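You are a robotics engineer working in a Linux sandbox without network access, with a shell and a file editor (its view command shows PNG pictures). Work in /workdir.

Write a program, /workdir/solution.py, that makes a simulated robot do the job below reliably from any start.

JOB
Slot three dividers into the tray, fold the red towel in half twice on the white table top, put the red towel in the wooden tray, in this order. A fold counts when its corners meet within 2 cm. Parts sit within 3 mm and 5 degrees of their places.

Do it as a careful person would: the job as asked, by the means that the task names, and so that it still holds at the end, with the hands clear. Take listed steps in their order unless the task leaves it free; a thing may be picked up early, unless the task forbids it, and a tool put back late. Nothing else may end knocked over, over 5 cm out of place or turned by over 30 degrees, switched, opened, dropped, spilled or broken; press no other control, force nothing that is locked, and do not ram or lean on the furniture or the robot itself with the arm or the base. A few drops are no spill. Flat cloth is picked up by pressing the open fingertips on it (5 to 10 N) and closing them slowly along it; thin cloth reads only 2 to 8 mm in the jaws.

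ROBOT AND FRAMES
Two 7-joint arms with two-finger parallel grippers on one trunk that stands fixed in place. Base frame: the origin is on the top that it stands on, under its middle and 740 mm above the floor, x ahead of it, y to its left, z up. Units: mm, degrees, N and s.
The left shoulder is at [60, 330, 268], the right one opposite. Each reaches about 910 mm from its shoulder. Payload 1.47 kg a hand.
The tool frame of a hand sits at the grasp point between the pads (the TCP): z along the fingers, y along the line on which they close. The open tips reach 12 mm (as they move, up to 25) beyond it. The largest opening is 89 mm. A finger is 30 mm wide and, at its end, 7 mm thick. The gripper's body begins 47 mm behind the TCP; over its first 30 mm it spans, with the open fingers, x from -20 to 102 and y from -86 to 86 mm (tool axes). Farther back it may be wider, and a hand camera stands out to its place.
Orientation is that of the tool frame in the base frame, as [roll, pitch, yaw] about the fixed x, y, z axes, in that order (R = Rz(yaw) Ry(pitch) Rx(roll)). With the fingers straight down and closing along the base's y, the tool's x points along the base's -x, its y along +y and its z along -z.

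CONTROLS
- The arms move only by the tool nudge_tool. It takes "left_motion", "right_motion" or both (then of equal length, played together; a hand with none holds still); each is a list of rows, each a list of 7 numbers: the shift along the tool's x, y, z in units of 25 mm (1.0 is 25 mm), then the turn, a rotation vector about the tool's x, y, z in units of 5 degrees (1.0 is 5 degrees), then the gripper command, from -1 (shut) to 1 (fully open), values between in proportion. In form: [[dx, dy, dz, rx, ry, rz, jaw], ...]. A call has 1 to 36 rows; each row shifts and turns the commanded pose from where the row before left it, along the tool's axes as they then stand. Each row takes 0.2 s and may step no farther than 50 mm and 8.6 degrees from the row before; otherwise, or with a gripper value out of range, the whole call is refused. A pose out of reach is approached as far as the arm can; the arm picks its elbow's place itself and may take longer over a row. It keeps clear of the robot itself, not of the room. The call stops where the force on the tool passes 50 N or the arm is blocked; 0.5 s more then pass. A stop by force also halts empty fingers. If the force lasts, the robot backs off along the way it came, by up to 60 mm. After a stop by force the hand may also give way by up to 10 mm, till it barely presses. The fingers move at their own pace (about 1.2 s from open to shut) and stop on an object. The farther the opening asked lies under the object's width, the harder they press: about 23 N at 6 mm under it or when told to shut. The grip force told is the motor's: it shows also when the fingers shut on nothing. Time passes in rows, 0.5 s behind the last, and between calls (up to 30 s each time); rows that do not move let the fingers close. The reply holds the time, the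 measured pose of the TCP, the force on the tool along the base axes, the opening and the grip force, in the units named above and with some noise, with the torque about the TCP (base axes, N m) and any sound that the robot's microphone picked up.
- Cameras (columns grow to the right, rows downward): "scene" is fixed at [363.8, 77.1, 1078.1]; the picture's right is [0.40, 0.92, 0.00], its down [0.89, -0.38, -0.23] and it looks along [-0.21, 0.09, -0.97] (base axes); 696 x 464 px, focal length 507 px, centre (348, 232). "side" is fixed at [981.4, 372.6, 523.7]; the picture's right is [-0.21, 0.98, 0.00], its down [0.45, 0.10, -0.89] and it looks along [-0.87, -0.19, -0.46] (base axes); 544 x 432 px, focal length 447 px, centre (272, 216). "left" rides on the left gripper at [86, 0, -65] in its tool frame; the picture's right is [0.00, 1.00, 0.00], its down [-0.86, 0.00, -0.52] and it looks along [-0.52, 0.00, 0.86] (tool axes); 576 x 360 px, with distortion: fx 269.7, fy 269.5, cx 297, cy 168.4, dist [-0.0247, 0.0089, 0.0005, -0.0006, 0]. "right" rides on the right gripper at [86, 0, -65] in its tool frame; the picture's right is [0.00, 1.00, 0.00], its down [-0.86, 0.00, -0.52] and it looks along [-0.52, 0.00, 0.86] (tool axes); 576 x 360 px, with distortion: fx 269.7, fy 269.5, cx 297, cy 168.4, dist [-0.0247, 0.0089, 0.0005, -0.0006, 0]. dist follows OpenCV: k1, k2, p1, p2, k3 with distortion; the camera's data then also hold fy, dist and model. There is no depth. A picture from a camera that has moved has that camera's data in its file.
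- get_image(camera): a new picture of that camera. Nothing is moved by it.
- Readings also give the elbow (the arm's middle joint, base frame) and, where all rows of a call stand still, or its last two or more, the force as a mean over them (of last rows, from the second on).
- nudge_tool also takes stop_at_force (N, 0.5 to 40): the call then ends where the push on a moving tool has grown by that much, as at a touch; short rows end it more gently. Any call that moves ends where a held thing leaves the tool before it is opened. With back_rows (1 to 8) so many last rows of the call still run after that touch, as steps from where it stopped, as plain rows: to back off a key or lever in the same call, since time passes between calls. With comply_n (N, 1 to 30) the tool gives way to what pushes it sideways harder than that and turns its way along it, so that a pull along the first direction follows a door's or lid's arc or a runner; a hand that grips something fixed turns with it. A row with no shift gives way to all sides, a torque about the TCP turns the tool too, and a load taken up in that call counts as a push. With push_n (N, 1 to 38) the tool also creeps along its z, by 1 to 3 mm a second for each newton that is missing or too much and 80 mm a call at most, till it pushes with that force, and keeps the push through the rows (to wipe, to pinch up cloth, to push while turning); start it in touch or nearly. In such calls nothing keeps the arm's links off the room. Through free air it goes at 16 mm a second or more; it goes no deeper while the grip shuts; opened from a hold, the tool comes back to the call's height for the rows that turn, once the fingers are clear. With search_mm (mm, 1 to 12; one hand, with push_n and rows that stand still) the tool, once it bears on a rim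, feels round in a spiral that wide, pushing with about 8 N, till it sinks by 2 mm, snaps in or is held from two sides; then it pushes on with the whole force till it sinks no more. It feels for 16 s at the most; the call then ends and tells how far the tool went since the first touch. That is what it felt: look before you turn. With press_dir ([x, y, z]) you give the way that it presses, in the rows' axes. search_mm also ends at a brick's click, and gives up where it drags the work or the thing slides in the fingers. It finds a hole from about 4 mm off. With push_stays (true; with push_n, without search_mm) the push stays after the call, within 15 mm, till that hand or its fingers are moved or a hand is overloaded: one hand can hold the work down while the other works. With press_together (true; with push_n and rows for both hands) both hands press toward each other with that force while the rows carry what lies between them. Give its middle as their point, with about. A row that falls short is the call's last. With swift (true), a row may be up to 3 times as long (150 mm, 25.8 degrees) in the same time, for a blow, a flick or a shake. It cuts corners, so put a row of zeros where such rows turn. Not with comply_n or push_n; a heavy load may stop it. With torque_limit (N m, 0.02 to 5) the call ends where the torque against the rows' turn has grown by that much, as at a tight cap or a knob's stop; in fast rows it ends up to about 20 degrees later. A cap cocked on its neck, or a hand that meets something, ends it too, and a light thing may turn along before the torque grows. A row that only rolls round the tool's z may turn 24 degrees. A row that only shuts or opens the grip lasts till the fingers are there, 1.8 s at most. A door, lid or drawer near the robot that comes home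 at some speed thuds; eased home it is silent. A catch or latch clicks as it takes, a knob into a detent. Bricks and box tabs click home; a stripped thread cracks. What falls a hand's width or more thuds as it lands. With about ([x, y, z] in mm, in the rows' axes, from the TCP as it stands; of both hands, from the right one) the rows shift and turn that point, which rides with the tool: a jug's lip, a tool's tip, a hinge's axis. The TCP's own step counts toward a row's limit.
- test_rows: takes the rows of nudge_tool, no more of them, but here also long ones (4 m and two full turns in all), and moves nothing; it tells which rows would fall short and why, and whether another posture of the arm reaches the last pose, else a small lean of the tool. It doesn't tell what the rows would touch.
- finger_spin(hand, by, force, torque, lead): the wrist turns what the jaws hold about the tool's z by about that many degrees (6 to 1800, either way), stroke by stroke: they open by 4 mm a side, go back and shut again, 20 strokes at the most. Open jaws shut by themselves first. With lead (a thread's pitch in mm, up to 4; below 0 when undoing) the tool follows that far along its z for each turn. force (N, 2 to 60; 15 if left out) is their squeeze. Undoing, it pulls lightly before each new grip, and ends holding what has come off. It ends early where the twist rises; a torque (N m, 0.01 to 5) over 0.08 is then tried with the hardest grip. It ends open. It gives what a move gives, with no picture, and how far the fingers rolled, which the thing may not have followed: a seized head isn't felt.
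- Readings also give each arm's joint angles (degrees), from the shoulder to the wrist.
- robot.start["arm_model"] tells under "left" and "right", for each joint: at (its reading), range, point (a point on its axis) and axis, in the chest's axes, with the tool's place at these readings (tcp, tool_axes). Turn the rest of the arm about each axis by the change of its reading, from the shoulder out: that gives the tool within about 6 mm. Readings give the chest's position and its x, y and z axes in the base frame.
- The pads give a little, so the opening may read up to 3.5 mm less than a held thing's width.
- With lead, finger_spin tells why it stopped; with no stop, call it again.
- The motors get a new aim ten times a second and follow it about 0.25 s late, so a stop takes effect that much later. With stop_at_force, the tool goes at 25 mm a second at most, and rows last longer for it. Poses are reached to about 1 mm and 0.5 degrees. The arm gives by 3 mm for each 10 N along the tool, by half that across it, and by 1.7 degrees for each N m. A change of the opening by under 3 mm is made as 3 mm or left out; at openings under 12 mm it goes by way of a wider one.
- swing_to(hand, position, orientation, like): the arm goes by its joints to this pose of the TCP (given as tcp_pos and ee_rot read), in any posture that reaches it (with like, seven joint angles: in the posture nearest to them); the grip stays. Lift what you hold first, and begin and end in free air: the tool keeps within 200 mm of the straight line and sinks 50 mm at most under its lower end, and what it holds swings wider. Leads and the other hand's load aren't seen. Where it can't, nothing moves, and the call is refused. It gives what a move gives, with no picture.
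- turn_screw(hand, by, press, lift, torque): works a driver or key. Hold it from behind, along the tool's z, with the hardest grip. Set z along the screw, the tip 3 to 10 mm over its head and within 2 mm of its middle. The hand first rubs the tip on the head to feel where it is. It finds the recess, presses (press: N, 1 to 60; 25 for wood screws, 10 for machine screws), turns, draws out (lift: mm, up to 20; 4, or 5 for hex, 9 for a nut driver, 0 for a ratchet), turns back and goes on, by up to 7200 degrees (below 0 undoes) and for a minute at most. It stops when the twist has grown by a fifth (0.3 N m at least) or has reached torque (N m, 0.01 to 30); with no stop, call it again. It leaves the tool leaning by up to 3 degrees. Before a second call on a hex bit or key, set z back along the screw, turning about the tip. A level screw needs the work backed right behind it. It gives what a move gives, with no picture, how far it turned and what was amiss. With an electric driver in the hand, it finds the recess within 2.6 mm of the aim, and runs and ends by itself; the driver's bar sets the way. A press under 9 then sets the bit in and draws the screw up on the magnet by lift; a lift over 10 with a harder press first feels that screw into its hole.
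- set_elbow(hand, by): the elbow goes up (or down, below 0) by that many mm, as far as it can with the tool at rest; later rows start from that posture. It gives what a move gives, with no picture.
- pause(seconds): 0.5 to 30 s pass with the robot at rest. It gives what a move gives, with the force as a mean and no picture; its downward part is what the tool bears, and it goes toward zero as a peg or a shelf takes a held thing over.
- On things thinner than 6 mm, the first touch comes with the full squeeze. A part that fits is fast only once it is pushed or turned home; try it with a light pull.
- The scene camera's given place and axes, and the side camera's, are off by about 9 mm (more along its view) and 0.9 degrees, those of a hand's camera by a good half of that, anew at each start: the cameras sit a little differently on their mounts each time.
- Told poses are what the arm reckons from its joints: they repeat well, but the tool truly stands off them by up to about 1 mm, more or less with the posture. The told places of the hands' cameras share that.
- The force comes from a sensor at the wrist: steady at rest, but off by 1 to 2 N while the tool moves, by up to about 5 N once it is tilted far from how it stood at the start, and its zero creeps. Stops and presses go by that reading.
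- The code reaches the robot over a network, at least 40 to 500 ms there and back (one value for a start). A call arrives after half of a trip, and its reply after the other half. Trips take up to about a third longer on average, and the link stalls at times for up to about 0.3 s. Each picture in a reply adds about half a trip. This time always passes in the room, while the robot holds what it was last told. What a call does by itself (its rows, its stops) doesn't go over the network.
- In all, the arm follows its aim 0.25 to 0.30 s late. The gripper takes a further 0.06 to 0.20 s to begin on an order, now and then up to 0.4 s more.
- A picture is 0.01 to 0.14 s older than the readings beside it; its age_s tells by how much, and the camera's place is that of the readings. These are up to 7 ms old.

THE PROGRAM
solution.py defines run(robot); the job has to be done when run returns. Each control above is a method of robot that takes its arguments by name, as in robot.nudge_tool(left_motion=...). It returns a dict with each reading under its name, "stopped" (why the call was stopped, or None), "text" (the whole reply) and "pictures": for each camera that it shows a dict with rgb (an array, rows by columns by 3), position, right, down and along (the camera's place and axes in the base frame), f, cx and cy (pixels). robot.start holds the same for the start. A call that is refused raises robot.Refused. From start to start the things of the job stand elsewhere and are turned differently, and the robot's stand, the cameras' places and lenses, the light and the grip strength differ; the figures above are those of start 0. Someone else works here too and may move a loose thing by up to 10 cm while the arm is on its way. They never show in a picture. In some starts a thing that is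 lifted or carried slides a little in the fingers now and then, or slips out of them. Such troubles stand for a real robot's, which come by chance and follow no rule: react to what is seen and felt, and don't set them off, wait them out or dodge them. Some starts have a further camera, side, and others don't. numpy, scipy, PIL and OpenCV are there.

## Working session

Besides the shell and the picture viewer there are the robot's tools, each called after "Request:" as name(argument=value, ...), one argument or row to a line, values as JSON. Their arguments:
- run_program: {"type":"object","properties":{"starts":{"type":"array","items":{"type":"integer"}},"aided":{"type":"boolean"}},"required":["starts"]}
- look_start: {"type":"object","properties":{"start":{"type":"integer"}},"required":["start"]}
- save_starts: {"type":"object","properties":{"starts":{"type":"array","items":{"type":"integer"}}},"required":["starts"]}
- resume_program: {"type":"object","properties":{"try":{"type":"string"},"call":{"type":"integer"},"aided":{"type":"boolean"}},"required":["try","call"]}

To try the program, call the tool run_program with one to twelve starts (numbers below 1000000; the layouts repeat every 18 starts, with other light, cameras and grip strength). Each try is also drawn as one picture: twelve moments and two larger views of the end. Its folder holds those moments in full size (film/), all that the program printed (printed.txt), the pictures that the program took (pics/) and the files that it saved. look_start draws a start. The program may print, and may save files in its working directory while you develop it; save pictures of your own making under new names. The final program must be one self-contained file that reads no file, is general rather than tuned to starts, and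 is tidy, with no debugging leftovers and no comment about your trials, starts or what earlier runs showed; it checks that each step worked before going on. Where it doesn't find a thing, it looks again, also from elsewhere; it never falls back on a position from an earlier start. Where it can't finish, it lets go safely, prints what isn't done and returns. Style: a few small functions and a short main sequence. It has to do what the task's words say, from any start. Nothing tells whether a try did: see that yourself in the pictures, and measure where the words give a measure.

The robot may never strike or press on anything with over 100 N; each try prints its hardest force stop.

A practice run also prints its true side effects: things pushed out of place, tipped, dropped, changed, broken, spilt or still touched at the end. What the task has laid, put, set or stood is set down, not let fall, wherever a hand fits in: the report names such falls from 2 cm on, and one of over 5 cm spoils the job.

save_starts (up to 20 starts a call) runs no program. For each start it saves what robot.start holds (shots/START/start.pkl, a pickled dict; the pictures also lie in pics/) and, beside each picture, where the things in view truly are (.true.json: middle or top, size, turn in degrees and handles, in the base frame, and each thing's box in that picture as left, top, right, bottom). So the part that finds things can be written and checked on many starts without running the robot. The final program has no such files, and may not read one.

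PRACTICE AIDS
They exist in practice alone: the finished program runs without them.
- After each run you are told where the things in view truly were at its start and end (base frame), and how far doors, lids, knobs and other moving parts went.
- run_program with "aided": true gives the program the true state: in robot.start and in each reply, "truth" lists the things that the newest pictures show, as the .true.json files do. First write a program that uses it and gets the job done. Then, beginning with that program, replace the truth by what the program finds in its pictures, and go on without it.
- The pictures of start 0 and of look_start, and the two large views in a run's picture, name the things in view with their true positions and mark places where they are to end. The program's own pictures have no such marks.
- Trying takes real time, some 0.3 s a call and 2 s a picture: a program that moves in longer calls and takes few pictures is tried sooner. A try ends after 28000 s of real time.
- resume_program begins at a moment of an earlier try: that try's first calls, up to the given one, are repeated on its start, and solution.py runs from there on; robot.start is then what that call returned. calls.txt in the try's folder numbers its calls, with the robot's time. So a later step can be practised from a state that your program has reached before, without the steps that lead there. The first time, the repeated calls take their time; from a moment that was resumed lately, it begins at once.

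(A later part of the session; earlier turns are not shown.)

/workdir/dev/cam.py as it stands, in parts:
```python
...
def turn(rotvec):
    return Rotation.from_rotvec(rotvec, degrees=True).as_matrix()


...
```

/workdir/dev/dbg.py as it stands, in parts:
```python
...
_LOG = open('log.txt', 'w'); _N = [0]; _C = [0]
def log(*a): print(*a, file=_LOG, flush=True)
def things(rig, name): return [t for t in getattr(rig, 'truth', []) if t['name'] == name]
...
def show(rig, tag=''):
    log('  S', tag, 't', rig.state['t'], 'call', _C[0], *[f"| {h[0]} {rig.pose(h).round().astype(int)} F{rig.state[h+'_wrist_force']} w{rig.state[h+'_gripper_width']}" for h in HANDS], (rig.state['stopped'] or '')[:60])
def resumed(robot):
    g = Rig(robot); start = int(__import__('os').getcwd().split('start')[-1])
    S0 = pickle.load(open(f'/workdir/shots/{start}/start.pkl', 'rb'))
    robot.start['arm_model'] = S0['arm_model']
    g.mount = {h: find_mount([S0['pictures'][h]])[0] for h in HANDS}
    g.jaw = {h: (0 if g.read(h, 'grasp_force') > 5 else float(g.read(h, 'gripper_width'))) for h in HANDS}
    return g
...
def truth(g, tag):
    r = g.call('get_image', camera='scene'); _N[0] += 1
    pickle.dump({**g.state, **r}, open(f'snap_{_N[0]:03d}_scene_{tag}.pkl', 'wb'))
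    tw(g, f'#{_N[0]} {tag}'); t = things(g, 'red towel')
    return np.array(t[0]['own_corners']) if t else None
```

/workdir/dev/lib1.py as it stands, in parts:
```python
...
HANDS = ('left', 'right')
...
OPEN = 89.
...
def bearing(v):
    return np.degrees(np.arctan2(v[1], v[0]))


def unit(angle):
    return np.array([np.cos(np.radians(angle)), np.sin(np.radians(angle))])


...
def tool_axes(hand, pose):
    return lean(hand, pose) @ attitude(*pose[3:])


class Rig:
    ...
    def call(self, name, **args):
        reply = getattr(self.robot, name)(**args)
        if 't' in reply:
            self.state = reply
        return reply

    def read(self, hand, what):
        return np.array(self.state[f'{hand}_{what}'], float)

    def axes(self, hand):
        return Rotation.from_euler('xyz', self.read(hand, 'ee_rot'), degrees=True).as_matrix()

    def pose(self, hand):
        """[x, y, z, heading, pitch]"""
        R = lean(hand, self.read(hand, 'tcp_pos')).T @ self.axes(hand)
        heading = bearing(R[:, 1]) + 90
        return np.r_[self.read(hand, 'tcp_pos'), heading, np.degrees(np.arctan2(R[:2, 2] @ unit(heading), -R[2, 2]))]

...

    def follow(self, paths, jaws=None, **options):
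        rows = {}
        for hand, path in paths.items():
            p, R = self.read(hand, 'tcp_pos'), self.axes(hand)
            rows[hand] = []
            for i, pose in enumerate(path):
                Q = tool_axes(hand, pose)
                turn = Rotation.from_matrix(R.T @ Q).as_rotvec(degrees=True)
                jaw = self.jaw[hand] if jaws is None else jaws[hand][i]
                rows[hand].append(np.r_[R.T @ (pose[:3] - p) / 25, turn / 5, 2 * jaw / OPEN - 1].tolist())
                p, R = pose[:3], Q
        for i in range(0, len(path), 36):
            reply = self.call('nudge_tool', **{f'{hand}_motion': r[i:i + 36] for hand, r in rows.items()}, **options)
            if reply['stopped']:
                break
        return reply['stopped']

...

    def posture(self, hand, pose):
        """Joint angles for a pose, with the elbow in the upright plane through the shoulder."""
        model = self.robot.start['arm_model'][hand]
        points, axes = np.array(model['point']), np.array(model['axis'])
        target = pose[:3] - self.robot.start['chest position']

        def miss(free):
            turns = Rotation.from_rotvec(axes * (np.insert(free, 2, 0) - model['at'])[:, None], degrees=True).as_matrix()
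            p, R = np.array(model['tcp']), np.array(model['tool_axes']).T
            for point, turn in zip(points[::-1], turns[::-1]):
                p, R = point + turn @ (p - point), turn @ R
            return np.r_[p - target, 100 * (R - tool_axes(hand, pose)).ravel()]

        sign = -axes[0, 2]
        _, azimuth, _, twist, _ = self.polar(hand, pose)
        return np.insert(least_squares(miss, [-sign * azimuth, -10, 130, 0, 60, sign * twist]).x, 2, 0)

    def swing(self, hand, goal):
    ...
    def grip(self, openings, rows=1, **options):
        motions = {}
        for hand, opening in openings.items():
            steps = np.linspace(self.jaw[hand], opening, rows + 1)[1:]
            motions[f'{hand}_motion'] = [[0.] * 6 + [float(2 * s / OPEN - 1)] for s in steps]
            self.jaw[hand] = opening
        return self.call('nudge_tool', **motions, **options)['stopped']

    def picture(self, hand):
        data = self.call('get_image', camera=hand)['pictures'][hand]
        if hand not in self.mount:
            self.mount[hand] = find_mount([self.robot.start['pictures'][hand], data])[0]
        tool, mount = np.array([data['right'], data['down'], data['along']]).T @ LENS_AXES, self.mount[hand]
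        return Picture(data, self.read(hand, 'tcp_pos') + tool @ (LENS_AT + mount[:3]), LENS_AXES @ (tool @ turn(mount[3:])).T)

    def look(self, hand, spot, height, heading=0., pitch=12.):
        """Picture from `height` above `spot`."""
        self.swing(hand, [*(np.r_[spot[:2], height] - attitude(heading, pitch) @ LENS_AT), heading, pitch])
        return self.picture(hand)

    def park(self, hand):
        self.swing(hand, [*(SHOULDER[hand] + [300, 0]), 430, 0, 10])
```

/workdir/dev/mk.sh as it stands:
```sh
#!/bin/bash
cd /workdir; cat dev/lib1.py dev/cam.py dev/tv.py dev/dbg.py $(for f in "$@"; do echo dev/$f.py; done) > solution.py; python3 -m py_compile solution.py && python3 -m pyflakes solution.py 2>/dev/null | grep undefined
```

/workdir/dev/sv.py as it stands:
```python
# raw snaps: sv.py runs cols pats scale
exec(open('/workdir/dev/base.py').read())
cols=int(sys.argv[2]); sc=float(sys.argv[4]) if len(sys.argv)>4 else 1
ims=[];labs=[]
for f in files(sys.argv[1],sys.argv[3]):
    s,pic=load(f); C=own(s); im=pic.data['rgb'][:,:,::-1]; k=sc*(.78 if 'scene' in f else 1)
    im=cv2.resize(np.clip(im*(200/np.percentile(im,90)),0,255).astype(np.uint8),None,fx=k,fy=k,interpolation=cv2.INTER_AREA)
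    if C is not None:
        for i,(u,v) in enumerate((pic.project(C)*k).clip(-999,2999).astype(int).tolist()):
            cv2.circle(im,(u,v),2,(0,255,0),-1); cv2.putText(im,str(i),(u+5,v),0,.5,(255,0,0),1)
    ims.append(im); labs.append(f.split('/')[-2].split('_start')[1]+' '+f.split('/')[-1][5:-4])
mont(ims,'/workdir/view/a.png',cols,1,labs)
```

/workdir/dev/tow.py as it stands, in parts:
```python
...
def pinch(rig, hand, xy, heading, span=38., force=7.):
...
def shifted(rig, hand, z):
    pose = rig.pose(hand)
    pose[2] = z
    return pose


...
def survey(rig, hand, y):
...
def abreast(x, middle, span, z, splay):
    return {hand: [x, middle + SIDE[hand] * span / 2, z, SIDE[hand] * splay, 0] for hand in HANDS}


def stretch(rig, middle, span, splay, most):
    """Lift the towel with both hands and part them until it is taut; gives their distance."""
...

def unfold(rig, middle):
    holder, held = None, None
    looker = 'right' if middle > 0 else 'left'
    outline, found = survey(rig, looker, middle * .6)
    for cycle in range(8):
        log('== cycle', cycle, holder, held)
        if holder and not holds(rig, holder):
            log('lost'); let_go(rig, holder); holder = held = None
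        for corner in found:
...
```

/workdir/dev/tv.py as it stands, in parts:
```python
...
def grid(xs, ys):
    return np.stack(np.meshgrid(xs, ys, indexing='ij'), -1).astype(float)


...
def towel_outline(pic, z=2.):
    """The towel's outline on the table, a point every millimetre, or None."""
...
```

```bash
cd /workdir/dev; python3 - <<'E'
s=open('lib1.py').read()
a=s.index('    def follow('); b=s.index('    def posture(')
s=s[:a]+'''    def follow(self, paths, **options):
        """Run the hands through lists of poses, in step."""
        frames = {hand: [(self.read(hand, 'tcp_pos'), self.axes(hand))] + [(pose[:3], tool_axes(hand, pose)) for pose in path]
                  for hand, path in paths.items()}
        legs = [[(q - p, R, Rotation.from_matrix(R.T @ Q).as_rotvec(degrees=True)) for (p, R), (q, Q) in zip(f, f[1:])]
                for f in frames.values()]
        rows = []
        for leg in zip(*legs):
            n = int(max(max(np.linalg.norm(shift) / 49, np.linalg.norm(spin) / 8.4) for shift, _, spin in leg)) + 1
            rows += [[np.r_[shift @ R @ turn(spin * i / n) / 25 / n, spin / 5 / n, 2 * self.jaw[hand] / OPEN - 1].tolist()
                      for hand, (shift, R, spin) in zip(paths, leg)] for i in range(n)]
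        for i in range(0, len(rows), 36):
            motions = {f'{hand}_motion': list(motion) for hand, motion in zip(paths, zip(*rows[i:i + 36]))}
            stopped = self.call('nudge_tool', **motions, **options)['stopped']
            if stopped:
                return stopped

    def move(self, goals, step=45., arc=False, **options):
        goals = {hand: np.array(goal, float) for hand, goal in goals.items()}
        n = 1
        for hand, goal in goals.items():
            steps = np.diff(self.path(hand, goal, arc, 20), axis=0)
            n = max(n, 20 * np.linalg.norm(steps[:, :3], axis=1).max() / step, 20 * np.abs(steps[:, 3:]).sum(1).max() / 7.5)
        return self.follow({hand: self.path(hand, goal, arc, int(np.ceil(n)))[1:] for hand, goal in goals.items()}, **options)

'''+s[b:]
open('lib1.py','w').write(s)
s=open('dbg.py').read()
s+='''def guarded(f):
    def run(robot):
        try: f(robot)
        except Exception:
            import traceback; log(traceback.format_exc()[-1500:]); print('crashed')
    return run
START = int(__import__('os').getcwd().split('start')[-1]) if 'start' in __import__('os').getcwd() else -1
'''
s=s.replace("def log(*a): print(*a, file=_LOG, flush=True)","np.set_printoptions(legacy='1.25')\ndef log(*a): print(*a, file=_LOG, flush=True)")
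open('dbg.py','w').write(s)
s=open('tow.py').read()
open('tow0.py','w').write(s[:s.index('def unfold(')])
E
cat > x1.py <<'E'
@guarded
def run(robot):
    rig = resumed(robot); middle = -200
    for h in HANDS: rig.park(h)
    pinch(rig, 'left', np.array([443.6, 21]) + 48 * unit(-123), 57, 38)
    rig.picture('left', 'pinched')
    pinch(rig, 'right', np.array([520, -397]) + 38 * unit(147), -33, 38)
    span = stretch(rig, middle, 320, 55, 420); C = truth(rig, 'curtain')
    for hand in HANDS: rig.picture(hand, 'curtain')
    rig.call('get_image', camera='side') if 'side' in robot.start['pictures'] else None
    rig.move(abreast(490, middle, span, 350, 45), step=20); truth(rig, 'out')
    rig.move(abreast(265, middle, span, 165, 45), step=15); C = truth(rig, 'half')
    rig.move({h: [*rig.pose(h)[:4], 25] for h in HANDS})
    for hand in HANDS: rig.picture(hand, 'half')
    low = C[np.argsort(C[:, 2])[:2], :2]; low = dict(zip(HANDS, low[np.argsort(-low[:, 1])]))
    x = np.mean([low[h][0] for h in HANDS]) - 27; y = np.mean([low[h][1] for h in HANDS])
    for back, z in ((85, 150), (35, 100)):
        rig.move(abreast(x - back, y, span, z, 45), step=15)
    for hand in HANDS: rig.picture(hand, 'over')
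    rig.move(abreast(x, y, span, 32, 45), step=10); show(rig, 'down')
    for hand in HANDS: rig.picture(hand, 'down')
    rig.grip({h: 36 for h in HANDS})
    rig.move({h: shifted(rig, h, 130) for h in HANDS}, step=20)
    rig.park('right'); survey(rig, 'left', middle); rig.park('left')
E
./mk.sh tow0 x1
```

```text
(no output)
```

Request:
resume_program(
  try="runs/018_start16",
  call=107,
  aided=true,
)

```text
start 16: the program ran to its end; ended at 297 s after 52 calls; force stops 1, the hardest at 65 N; side effects: none; picture: runs/020_start16/film.png
truly, at the start (base frame, mm): tray divider middle [202.0, 131.0, 30.0], turned -27.0 degrees; tray divider middle [184.0, 96.0, 30.0], turned -27.0 degrees; tray divider middle [166.0, 60.0, 30.0], turned -27.0 degrees; red towel middle [237.0, -160.0, 19.0], its own corners [[176.0, -231.0, 1.0], [275.0, -259.0, 1.0], [335.0, -42.0, 1.0], [170.0, -8.0, 1.0]], 27% lying open; white table top top [300.0, -250.0, 0.0], turned -90.0 degrees; wooden tray top [125.0, -600.0, 6.0], turned -90.0 degrees; wooden tray middle [178.0, -600.0, 20.0], turned -90.0 degrees; slotted block middle [184.0, 96.0, 11.0], turned -27.0 degrees
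truly, at the end (base frame, mm): tray divider middle [202.0, 131.0, 30.0], turned -27.0 degrees; tray divider middle [184.0, 96.0, 30.0], turned -27.0 degrees; tray divider middle [166.0, 60.0, 30.0], turned -27.0 degrees; red towel middle [379.0, -396.0, 21.0], its own corners [[345.0, -374.0, 11.0], [458.0, -296.0, 1.0], [401.0, -561.0, 13.0], [413.0, -437.0, 19.0]], 28% lying open; white table top top [300.0, -250.0, 0.0], turned -90.0 degrees; wooden tray top [125.0, -600.0, 6.0], turned -90.0 degrees
```

```bash
cd /workdir/dev; cut -c1-220 ../runs/020_start16/log.txt; python3 sv.py 020_start16 3 _ 0.8
```

```text
  S pinched t 231.1 call 7 | l [416 -18  56  57   0] F[0.1, -0.2, 0.0] w0.0 | r [ 360 -330  430    0   10] F[0.0, -0.2, -0.2] w88.8 
  T #1 pinched t 231.1 call 8 ([[250, -105, 18], [415, -7, 1], [532, -382, 5], [231, -422, 22]], 0.88, 30.0)
  S pinched t 244.2 call 13 | l [416 -18  56  57   0] F[0.0, 0.0, -0.1] w0.0 | r [ 486 -376   56  -33    0] F[-0.2, 0.1, -0.1] w2.5 
  S slack t 248.9 call 15 | l [400 -40 379  55   0] F[0.0, 0.1, 0.3] w0.0 | r [ 400 -359  380  -55    0] F[0.0, 0.0, -0.7] w2.5 
stretch 424 [-0.0, 0.0, 0.0, 0.1, 0.2, 0.1, 0.0, -0.0, 0.0, 0.0, 0.0, -0.2, 0.2]
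  S taut t 262.7 call 28 | l [400  12 380  55   0] F[0.0, 0.0, 0.0] w0.0 | r [ 400 -412  380  -55    0] F[-0.6, 0.2, -0.5] w2.5 
  T #2 curtain t 262.7 call 29 ([[321, -338, 31], [460, -296, 1], [429, -439, 351], [377, -392, 113]], 0.21, 364.0)
  T #3 curtain t 262.7 call 30 ([[321, -338, 30], [460, -296, 1], [429, -438, 351], [374, -387, 113]], 0.21, 364.0)
  T #4 curtain t 262.7 call 31 ([[321, -338, 30], [460, -296, 1], [429, -438, 351], [378, -391, 113]], 0.21, 364.0)
  T #5 out t 266.0 call 33 ([[356, -362, 19], [464, -298, 1], [524, -428, 321], [459, -395, 84]], 0.22, 335.0)
  T #6 half t 271.2 call 35 ([[344, -364, 8], [464, -296, 1], [291, -426, 127], [402, -410, 36]], 0.25, 153.0)
ELBOW nudge_tool right [-171.0, -275.0, 448.0] [-12, -62, 3, 174, -9, 62, 37]
  T #7 half t 273.3 call 37 ([[346, -363, 6], [464, -296, 1], [301, -436, 143], [403, -409, 34]], 0.26, 154.0)
  T #8 half t 273.3 call 38 ([[346, -363, 6], [464, -296, 1], [301, -436, 143], [403, -409, 34]], 0.26, 154.0)
  T #9 over t 278.7 call 41 ([[344, -373, 9], [458, -296, 1], [374, -560, 68], [415, -434, 21]], 0.28, 85.0)
  T #10 over t 278.7 call 42 ([[344, -373, 9], [458, -296, 1], [374, -560, 68], [415, -434, 21]], 0.28, 85.0)
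STOP 281.9 stopped in row 8 (right hand): the force on the tool passed its limit at 65 N (the readings are from after the stop); the commanded pose is now the me
  S down t 281.9 call 43 | l [ 371 -121   43   45    0] F[0.0, 0.2, -0.3] w0.0 | r [ 379 -544   67  -45    0] F[-0.4, 0.6, 2.7] w2.5 stopped in row 8 (right hand): the force on the tool passed 
  T #11 down t 281.9 call 44 ([[345, -374, 11], [458, -296, 1], [408, -565, 33], [413, -437, 19]], 0.28, 67.0)
  T #12 down t 281.9 call 45 ([[345, -374, 11], [458, -296, 1], [409, -565, 33], [413, -437, 19]], 0.28, 67.0)
  T #13 run t 292.6 call 51 ([[345, -374, 11], [458, -296, 1], [401, -561, 13], [413, -437, 19]], 0.28, 66.0)
corners [([288.0, -463.0], 22, 1, 'left', 1.93), ([478.0, -407.0], 167, 0, 'left', 1.99)]
```

View /workdir/view/a.png

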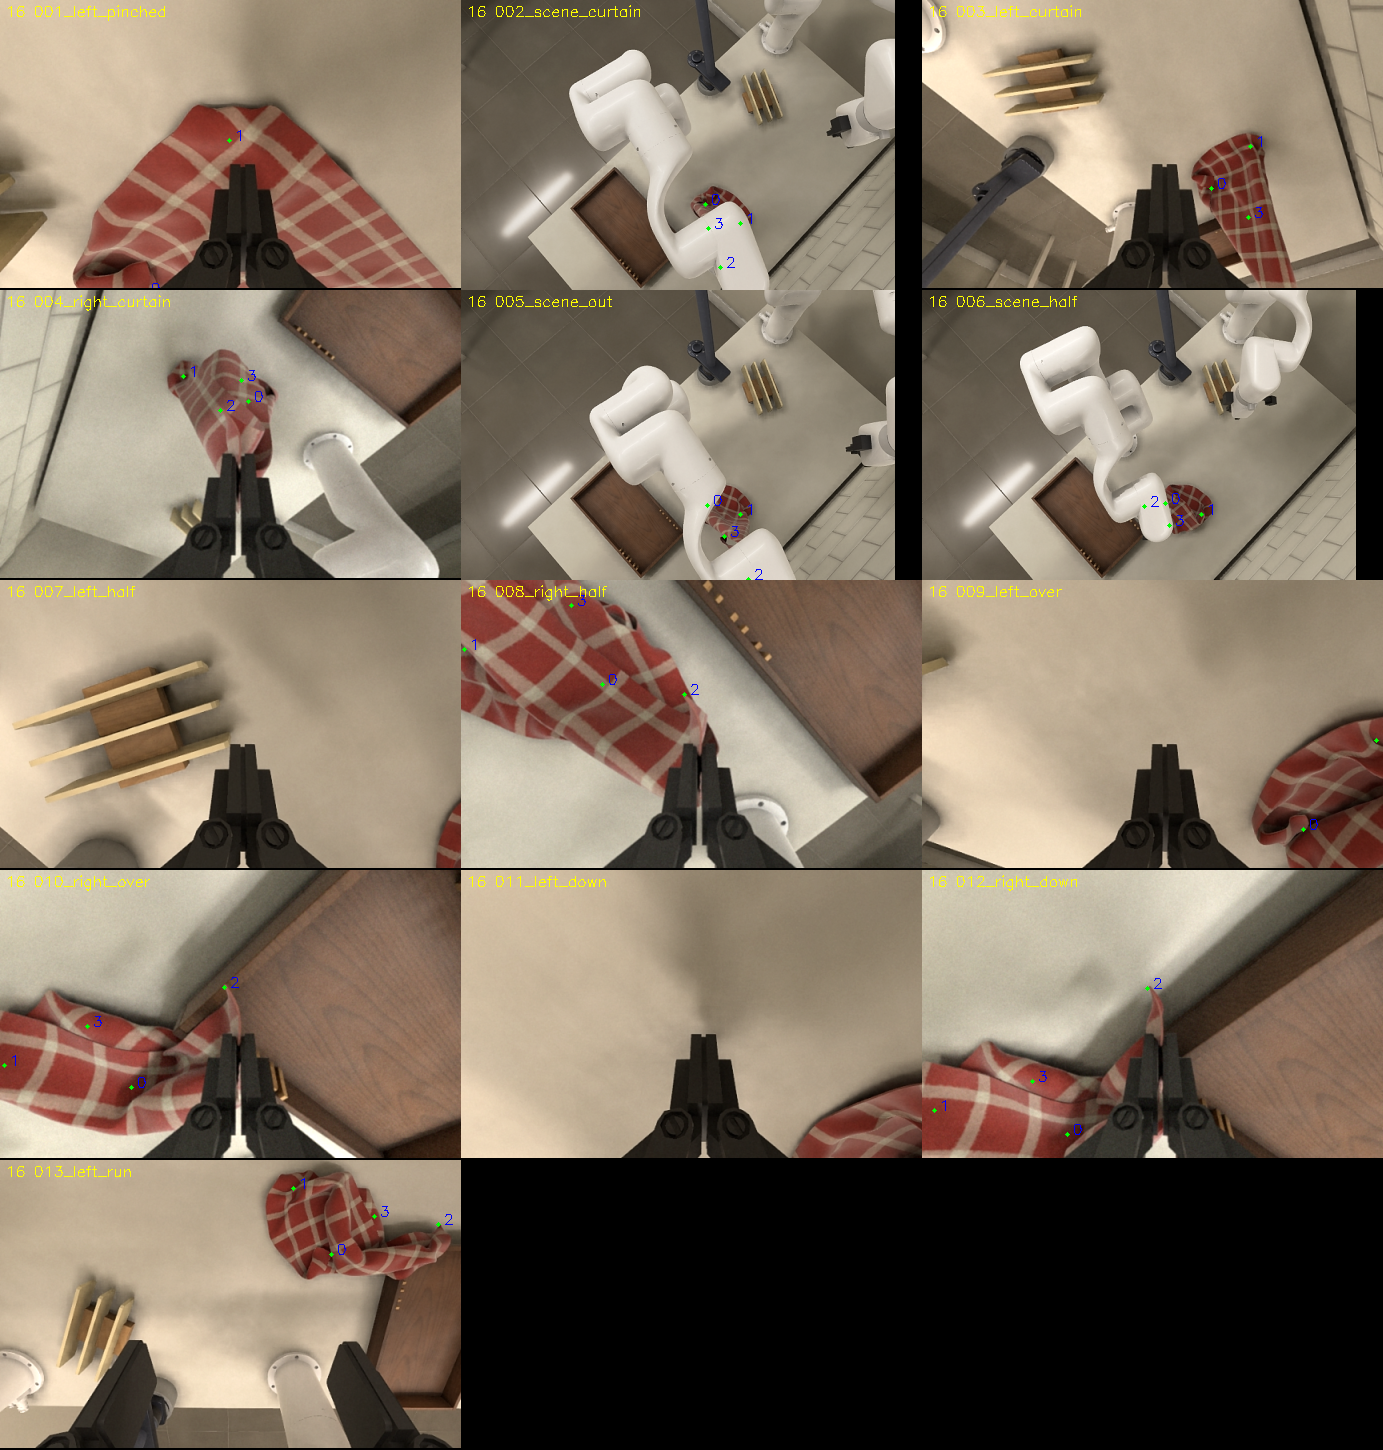

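```bash
cd /workdir/dev; python3 - <<'E'
s=open('x1.py').read()
s=s.replace("""    pinch(rig, 'left', np.array([443.6, 21]) + 48 * unit(-123), 57, 38)
""","""    if not pinch(rig, 'left', np.array([443.6, 21]) + 66 * unit(-123), 57, 44, 10): return
""").replace("""    pinch(rig, 'right', np.array([520, -397]) + 38 * unit(147), -33, 38)
""","""    C = truth(rig, 'one')
    if not pinch(rig, 'right', C[2, :2] + 38 * unit(147), -33, 38): return
""").replace("middle = -200","middle = -230").replace("step=10); show","step=10, stop_at_force=10); show").replace("265, middle","290, middle").replace("490, middle","515, middle")
open('x1.py','w').write(s)
E
./mk.sh tow0 x1
```

```text
(no output)
```

Request:
resume_program(
  try="runs/018_start16",
  call=107,
  aided=true,
)

```text
start 16: the program ran to its end; ended at 291 s after 42 calls; force stops 0; side effects: none; picture: runs/021_start16/film.png
truly, at the start (base frame, mm): tray divider middle [202.0, 131.0, 30.0], turned -27.0 degrees; tray divider middle [184.0, 96.0, 30.0], turned -27.0 degrees; tray divider middle [166.0, 60.0, 30.0], turned -27.0 degrees; red towel middle [237.0, -160.0, 19.0], its own corners [[176.0, -231.0, 1.0], [275.0, -259.0, 1.0], [335.0, -42.0, 1.0], [170.0, -8.0, 1.0]], 27% lying open; white table top top [300.0, -250.0, 0.0], turned -90.0 degrees; wooden tray top [125.0, -600.0, 6.0], turned -90.0 degrees; wooden tray middle [178.0, -600.0, 20.0], turned -90.0 degrees; slotted block middle [184.0, 96.0, 11.0], turned -27.0 degrees
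truly, at the end (base frame, mm): tray divider middle [202.0, 131.0, 30.0], turned -27.0 degrees; tray divider middle [184.0, 96.0, 30.0], turned -27.0 degrees; tray divider middle [166.0, 60.0, 30.0], turned -27.0 degrees; red towel middle [370.0, -205.0, 5.0], its own corners [[477.0, -49.0, 20.0], [441.0, -25.0, 10.0], [431.0, -406.0, 13.0], [409.0, -390.0, 1.0]], 46% lying open; white table top top [300.0, -250.0, 0.0], turned -90.0 degrees; wooden tray top [125.0, -600.0, 6.0], turned -90.0 degrees
```

```bash
cd /workdir/dev; cut -c1-220 ../runs/021_start16/log.txt; python3 sv.py 021_start16 4 left,right 0.65
```

```text
  S pinched t 235.4 call 7 | l [406 -33  55  57   0] F[0.1, -0.2, 0.0] w2.5 | r [ 360 -330  429    0   10] F[0.0, -0.3, -0.1] w88.8 
  T #1 pinched t 235.4 call 8 ([[255, -105, 20], [429, 7, 32], [534, -376, 4], [233, -421, 22]], 0.83, 50.0)
  T #2 one t 235.4 call 9 ([[255, -105, 20], [429, 7, 32], [534, -376, 4], [233, -421, 22]], 0.83, 50.0)
  S pinched t 249.8 call 14 | l [406 -33  54  57   0] F[0.1, -0.7, 0.0] w2.5 | r [ 501 -355   57  -33    0] F[0.0, 0.2, -0.2] w2.5 
  S slack t 254.5 call 16 | l [400 -69 379  55   0] F[0.2, -0.1, -0.2] w2.5 | r [ 401 -391  380  -54    0] F[0.0, -0.2, -0.2] w2.5 
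stretch 336 [0.2, 2.3]
  S taut t 256.9 call 18 | l [400 -63 380  55   0] F[-0.1, -2.4, -0.3] w2.5 | r [ 400 -398  380  -55    0] F[0.0, 2.2, -0.3] w2.5 
  T #3 curtain t 256.9 call 19 ([[410, -41, 81], [427, -29, 355], [424, -427, 366], [364, -378, 94]], 0.17, 375.0)
  T #4 curtain t 256.9 call 20 ([[415, -46, 82], [427, -29, 355], [424, -427, 366], [367, -381, 94]], 0.16, 375.0)
  T #5 curtain t 256.9 call 21 ([[410, -42, 81], [427, -29, 355], [424, -427, 366], [366, -380, 94]], 0.16, 375.0)
  T #6 out t 260.5 call 23 ([[533, -51, 52], [547, -33, 327], [544, -420, 335], [462, -383, 64]], 0.19, 346.0)
  T #7 half t 265.8 call 25 ([[452, -38, 22], [322, -33, 144], [315, -418, 145], [408, -394, 1]], 0.46, 162.0)
  T #8 half t 267.8 call 27 ([[457, -42, 18], [323, -33, 162], [321, -420, 162], [407, -394, 1]], 0.45, 177.0)
  T #9 half t 267.8 call 28 ([[457, -42, 18], [323, -33, 162], [321, -421, 161], [407, -394, 1]], 0.45, 177.0)
  T #10 over t 272.4 call 31 ([[463, -43, 19], [400, -20, 77], [397, -405, 86], [407, -392, 1]], 0.46, 96.0)
  T #11 over t 272.4 call 32 ([[463, -43, 19], [400, -20, 77], [397, -405, 86], [407, -392, 1]], 0.46, 96.0)
  S down t 277.1 call 33 | l [403 -51  32  45   0] F[0.0, -0.2, 0.4] w2.5 | r [ 403 -380   31  -45    0] F[0.2, 0.0, 0.1] w2.5 
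  T #12 down t 277.1 call 34 ([[468, -43, 19], [438, -24, 8], [431, -405, 17], [409, -390, 1]], 0.45, 27.0)
  T #13 down t 277.1 call 35 ([[468, -43, 19], [438, -24, 8], [431, -405, 17], [409, -390, 1]], 0.45, 27.0)
  T #14 run t 287.6 call 41 ([[477, -49, 20], [441, -25, 10], [431, -406, 13], [409, -390, 1]], 0.46, 27.0)
corners [([334.0, 17.0], -64, 0, 'right', 1.31), ([297.0, -427.0], 54, 0, 'left', 1.43)]
```

View /workdir/view/a.png

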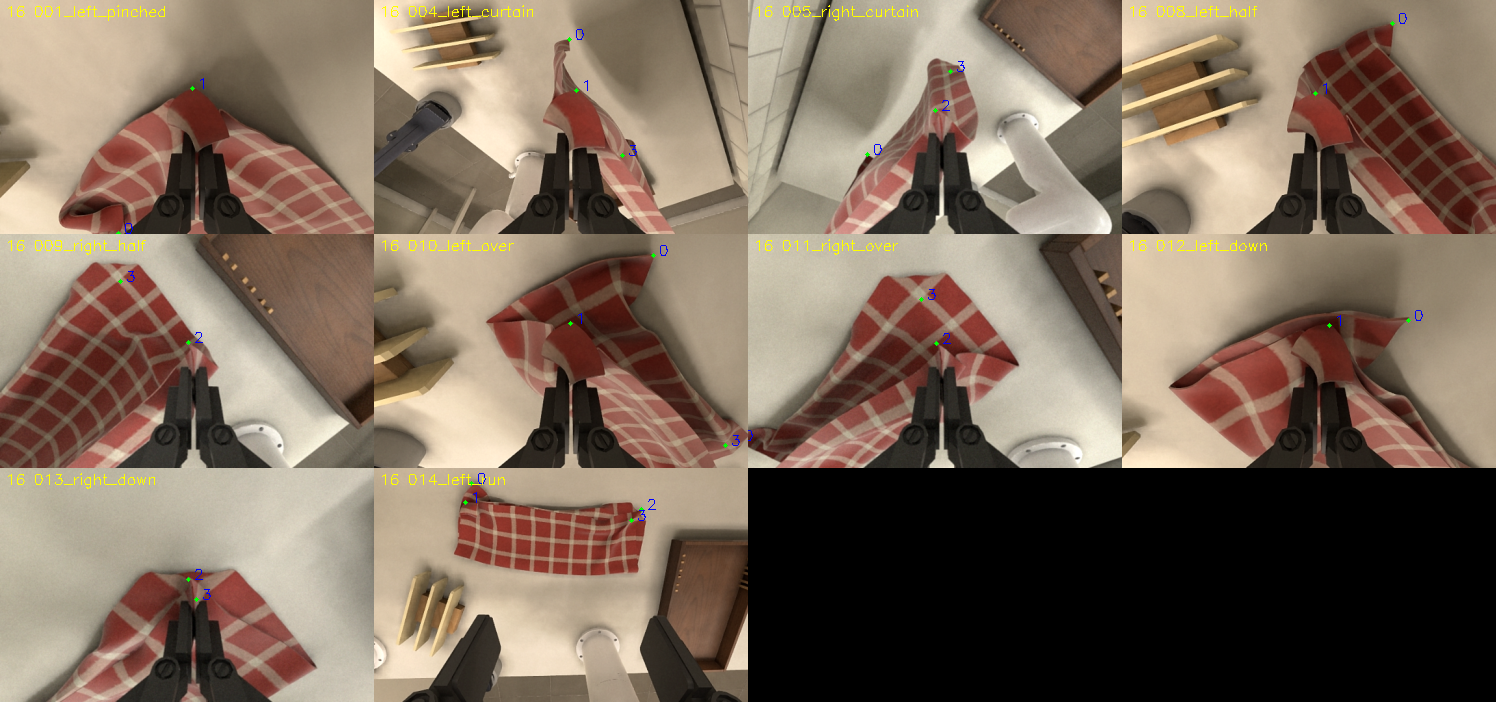

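```bash
cd /workdir/dev; cat > x2.py <<'E'
@guarded
def run(robot):
    rig = resumed(robot)
    rig.grip({'right': OPEN})
    pic = rig.look('right', [370, -215], 400); o = towel_outline(pic)
    inside = grid(np.arange(200, 560, 2.), np.arange(-480, 60, 2.)).reshape(-1, 2)
    inside = inside[[cv2.pointPolygonTest(o.astype(np.float32), tuple(p), False) > 0 for p in inside]]
    c = inside.mean(0); way = np.linalg.svd(inside - c, full_matrices=False)[2][0]; way *= np.sign(way[1]); hd = bearing(way) - 90
    log(c, hd)
    rig.move({'right': [*c, 200, hd, 0]})
    if not pinch(rig, 'right', c, hd, 50, 9): return
    rig.picture('right', 'pinched')
    rig.grip({'left': OPEN}); rig.swing('left', [330, 150, 260, -100, 40])
    rig.move({'right': [*c, 150, hd, 0]}, step=15); rig.picture('left', 'up1')
    rig.move({'right': [*c, 270, hd, 0]}, step=15); rig.picture('left', 'up2'); rig.picture('right', 'up2'); show(rig)
    rig.move({'right': [*(c + 60 * way), 245, hd, 0]}, step=15)
    rig.move({'right': [*(c - 170 * way), 50, hd, 0]}, step=15); rig.picture('left', 'laid')
    rig.grip({'right': 40}); rig.move({'right': shifted(rig, 'right', 130)}, step=20)
    rig.park('left'); rig.grip({'right': OPEN}); rig.look('right', c - 60 * way, 260)
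E
./mk.sh tow0 x2
```

```text
(no output)
```

Request:
resume_program(
  try="runs/021_start16",
  call=149,
  aided=true,
)

```text
start 16: the program ran to its end; ended at 341 s after 26 calls; force stops 0; side effects: none; picture: runs/022_start16/film.png
truly, at the start (base frame, mm): tray divider middle [202.0, 131.0, 30.0], turned -27.0 degrees; tray divider middle [184.0, 96.0, 30.0], turned -27.0 degrees; tray divider middle [166.0, 60.0, 30.0], turned -27.0 degrees; red towel middle [237.0, -160.0, 19.0], its own corners [[176.0, -231.0, 1.0], [275.0, -259.0, 1.0], [335.0, -42.0, 1.0], [170.0, -8.0, 1.0]], 27% lying open; white table top top [300.0, -250.0, 0.0], turned -90.0 degrees; wooden tray top [125.0, -600.0, 6.0], turned -90.0 degrees; wooden tray middle [178.0, -600.0, 20.0], turned -90.0 degrees; slotted block middle [184.0, 96.0, 11.0], turned -27.0 degrees
truly, at the end (base frame, mm): tray divider middle [202.0, 131.0, 30.0], turned -27.0 degrees; tray divider middle [184.0, 96.0, 30.0], turned -27.0 degrees; tray divider middle [166.0, 60.0, 30.0], turned -27.0 degrees; red towel middle [347.0, -269.0, 17.0], its own corners [[370.0, -126.0, 20.0], [418.0, -226.0, 1.0], [424.0, -234.0, 1.0], [340.0, -239.0, 1.0]], 27% lying open; white table top top [300.0, -250.0, 0.0], turned -90.0 degrees; wooden tray top [125.0, -600.0, 6.0], turned -90.0 degrees; wooden tray middle [178.0, -600.0, 20.0], turned -90.0 degrees; slotted block middle [184.0, 96.0, 11.0], turned -27.0 degrees
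```

```bash
cd /workdir/dev; cut -c1-220 ../runs/022_start16/log.txt; python3 sv.py 022_start16 3 left,right 0.85
```

```text
  T #1 run t 294.5 call 3 ([[477, -49, 20], [441, -25, 10], [431, -406, 13], [409, -390, 1]], 0.46, 27.0)
[ 360.4 -212.9] -2.2272124865357625
  S pinched t 312.5 call 9 | l [360 330 430   0  10] F[0.2, -0.1, -0.1] w88.8 | r [ 359 -213   57   -2    0] F[0.2, 0.0, -0.4] w2.0 
  T #2 pinched t 312.5 call 10 ([[476, -45, 21], [438, -24, 9], [430, -388, 12], [406, -381, 1]], 0.44, 54.0)
  T #3 up1 t 319.4 call 14 ([[461, -43, 19], [423, -51, 6], [420, -341, 6], [388, -359, 1]], 0.36, 141.0)
  T #4 up2 t 322.4 call 16 ([[401, -142, 19], [394, -200, 27], [411, -249, 60], [341, -237, 1]], 0.14, 261.0)
  T #5 up2 t 322.4 call 17 ([[401, -142, 19], [396, -198, 27], [411, -248, 60], [341, -237, 1]], 0.14, 261.0)
  S  t 322.4 call 17 | l [330 150 260 260  40] F[0.2, 0.3, 0.3] w88.8 | r [ 360 -213  270   -2    0] F[0.1, 0.0, -0.6] w2.0 
  T #6 laid t 330.0 call 20 ([[371, -127, 20], [418, -226, 1], [424, -234, 1], [340, -239, 1]], 0.26, 51.0)
  T #7 run t 340.2 call 26 ([[370, -126, 20], [418, -226, 1], [424, -234, 1], [340, -239, 1]], 0.27, 51.0)
```

View /workdir/view/a.png

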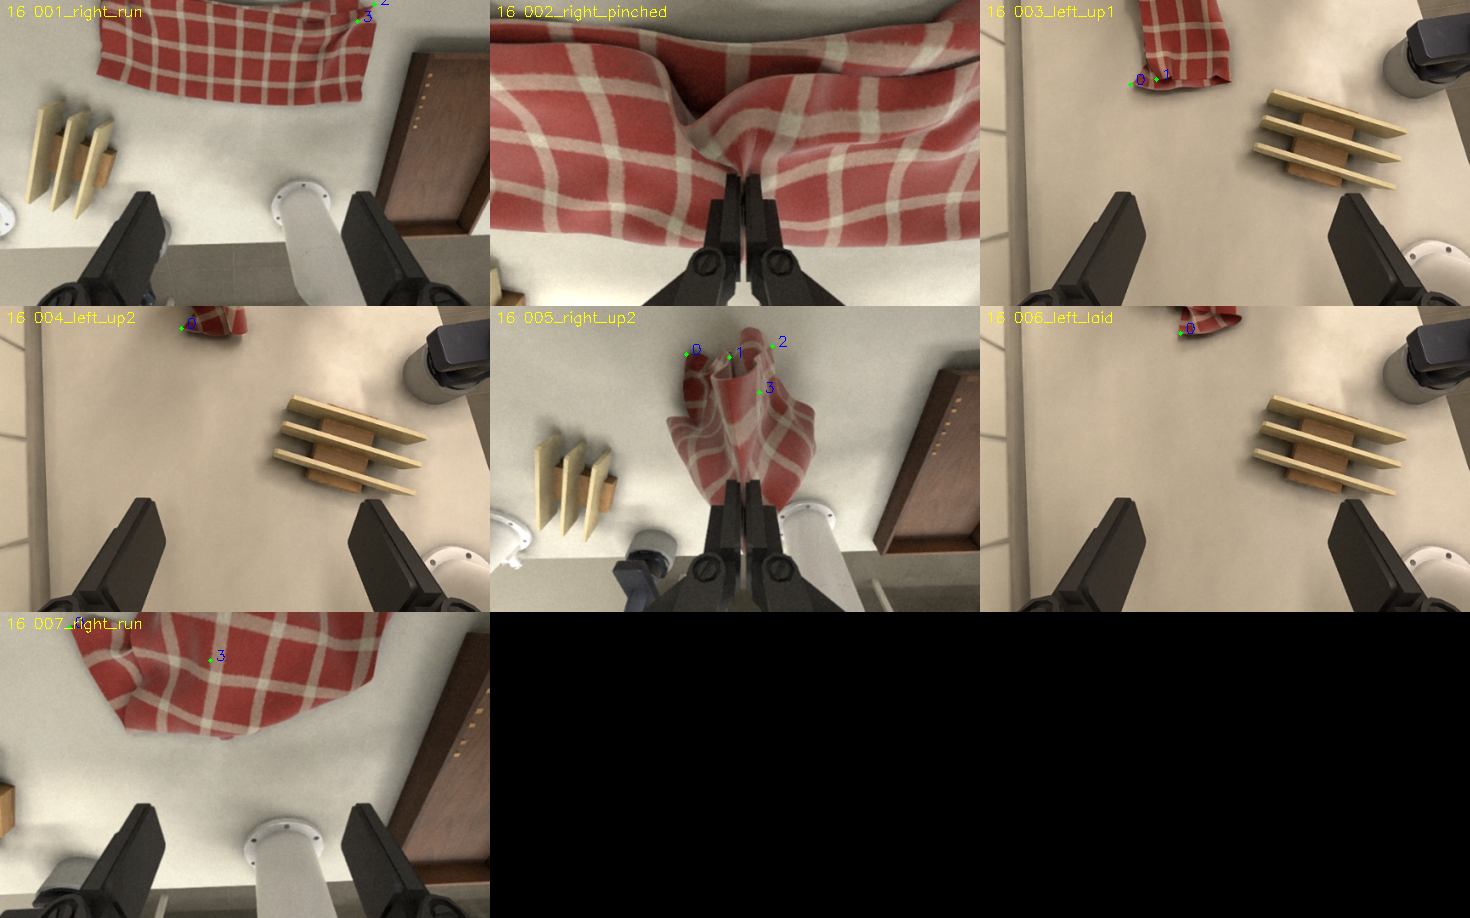

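```bash
cd /workdir/dev; cat > x3.py <<'E'
def trial(rig, xy, hd, span, force, tag, rows=12):
    rig.jaw['right'] = span
    rig.move({'right': [*xy, 120, hd, 0]}, arc=True)
    rig.move({'right': [*xy, 42, hd, 0]}, step=25)
    rig.move({'right': [*xy, 5, hd, 0]}, step=4, stop_at_force=4); show(rig, tag + ' touch')
    rig.picture('right', tag)
    if rig.grip({'right': 0}, rows, push_n=force):
        rig.grip({'right': 0}, 3, push_n=force)
    show(rig, tag + ' shut')
    rig.move({'right': [*xy, 85, hd, 0]}, step=12); show(rig, tag)
    rig.picture('right', tag); rig.picture('left', tag)
    rig.move({'right': [*xy, 32, hd, 0]}, step=12); rig.grip({'right': span}); rig.move({'right': [*xy, 120, hd, 0]})

@guarded
def run(robot):
    rig = resumed(robot)
    rig.grip({'right': OPEN, 'left': OPEN})
    rig.swing('left', [500, 10, 130, 50, -25])
    trial(rig, np.array([385, -215]), 0, 60, 28, 'hard')
    trial(rig, np.array([385, -300]), 0, 89, 9, 'wide', 20)
    trial(rig, np.array([405, -170]), -90, 70, 10, 'edge')
    C = truth(rig, 'c')
    trial(rig, C[2, :2] + 27 * unit(135), -45, 89, 4, 'corner')
E
./mk.sh tow0 x3
```

```text
(no output)
```

Request:
resume_program(
  try="runs/021_start16",
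  call=149,
  aided=true,
)

```text
start 16: the program ran to its end; ended at 378 s after 47 calls; force stops 0; side effects: none; picture: runs/023_start16/film.png
truly, at the start (base frame, mm): tray divider middle [202.0, 131.0, 30.0], turned -27.0 degrees; tray divider middle [184.0, 96.0, 30.0], turned -27.0 degrees; tray divider middle [166.0, 60.0, 30.0], turned -27.0 degrees; red towel middle [237.0, -160.0, 19.0], its own corners [[176.0, -231.0, 1.0], [275.0, -259.0, 1.0], [335.0, -42.0, 1.0], [170.0, -8.0, 1.0]], 27% lying open; white table top top [300.0, -250.0, 0.0], turned -90.0 degrees; wooden tray top [125.0, -600.0, 6.0], turned -90.0 degrees; wooden tray middle [178.0, -600.0, 20.0], turned -90.0 degrees; slotted block middle [184.0, 96.0, 11.0], turned -27.0 degrees
truly, at the end (base frame, mm): tray divider middle [202.0, 131.0, 30.0], turned -27.0 degrees; tray divider middle [184.0, 96.0, 30.0], turned -27.0 degrees; tray divider middle [166.0, 60.0, 30.0], turned -27.0 degrees; red towel middle [396.0, -218.0, 8.0], its own corners [[501.0, -59.0, 13.0], [453.0, -57.0, 3.0], [467.0, -354.0, 38.0], [473.0, -351.0, 1.0]], 40% lying open; white table top top [300.0, -250.0, 0.0], turned -90.0 degrees; wooden tray top [125.0, -600.0, 6.0], turned -90.0 degrees; slotted block middle [184.0, 96.0, 11.0], turned -27.0 degrees; wooden tray middle [178.0, -600.0, 20.0], turned -90.0 degrees
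```

```bash
cd /workdir/dev; sed 's/| l [^|]*//' ../runs/023_start16/log.txt | cut -c1-150; python3 sv.py 023_start16 3 left,right 0.75
```

```text
  S hard touch t 301.6 call 5 | r [ 386 -215   24    0    0] F[-0.2, -0.2, 1.4] w59.9 stopped in row 7 (right hand): the force on the tool changed
  T #1 hard t 301.6 call 6 ([[477, -49, 20], [441, -25, 10], [431, -406, 14], [409, -390, 1]], 0.46, 27.0)
  S hard shut t 306.4 call 7 | r [ 392 -211   16    0    1] F[-2.5, 2.9, 27.7] w48.4 
  S hard t 308.5 call 8 | r [ 380 -218   72    0   -1] F[-0.2, 0.0, -0.4] w2.8 
  T #2 hard t 308.5 call 9 ([[478, -62, 19], [436, -45, 7], [439, -386, 12], [416, -374, 1]], 0.42, 73.0)
  T #3 hard t 308.5 call 10 ([[478, -62, 19], [436, -45, 7], [439, -386, 12], [416, -374, 1]], 0.42, 73.0)
  S wide touch t 319.8 call 16 | r [ 386 -300   15    0    0] F[0.3, -0.5, 1.7] w88.8 stopped in row 10 (right hand): the force on the tool change
  T #4 wide t 319.8 call 17 ([[477, -55, 20], [436, -37, 7], [437, -390, 16], [416, -377, 1]], 0.44, 31.0)
  S wide shut t 326.1 call 18 | r [ 388 -300   27    0    0] F[-0.2, 0.4, 9.2] w11.2 
  S wide t 327.9 call 19 | r [ 383 -299   81    0    0] F[0.1, -0.2, -0.2] w11.2 
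  T #5 wide t 327.9 call 20 ([[476, -59, 19], [436, -43, 6], [446, -324, 37], [420, -313, 1]], 0.36, 91.0)
  T #6 wide t 327.9 call 21 ([[476, -59, 19], [436, -43, 6], [446, -324, 37], [420, -313, 1]], 0.36, 90.0)
  S edge touch t 342.4 call 27 | r [ 405 -170   21  -90    0] F[0.1, 0.1, 1.3] w69.7 stopped in row 8 (right hand): the force on the tool changed
  T #7 edge t 342.4 call 28 ([[477, -59, 19], [437, -43, 6], [445, -353, 14], [419, -348, 1]], 0.4, 47.0)
  S edge shut t 348.4 call 29 | r [ 406 -169   28  270    0] F[-1.3, 1.0, 9.9] w12.3 
  S edge t 350.8 call 30 | r [ 403 -171   80  -90    0] F[-0.3, -0.3, -0.2] w4.5 
  T #8 edge t 350.8 call 31 ([[486, -102, 17], [445, -86, 9], [445, -362, 15], [420, -355, 1]], 0.34, 93.0)
  T #9 edge t 350.8 call 32 ([[486, -102, 17], [445, -86, 9], [445, -362, 15], [420, -355, 1]], 0.34, 93.0)
  T #10 c t 356.6 call 36 ([[496, -77, 12], [448, -67, 3], [445, -362, 15], [420, -355, 1]], 0.38, 48.0)
  S corner touch t 364.4 call 39 | r [ 426 -342   16  -45    0] F[0.1, -0.2, 2.0] w88.8 stopped in row 9 (right hand): the force on the tool changed
  T #11 corner t 364.4 call 40 ([[497, -74, 11], [448, -66, 3], [446, -363, 11], [419, -357, 1]], 0.38, 47.0)
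  S corner shut t 370.3 call 41 | r [ 426 -343   28  -45    0] F[-0.4, -0.3, 3.3] w12.3 
  S corner t 372.2 call 42 | r [ 426 -342   84  -45    0] F[-0.1, -0.2, -0.5] w12.0 
  T #12 corner t 372.2 call 43 ([[501, -59, 13], [453, -57, 3], [443, -353, 90], [455, -349, 78]], 0.36, 94.0)
  T #13 corner t 372.2 call 44 ([[501, -59, 13], [453, -57, 3], [443, -354, 90], [455, -350, 78]], 0.36, 94.0)
```

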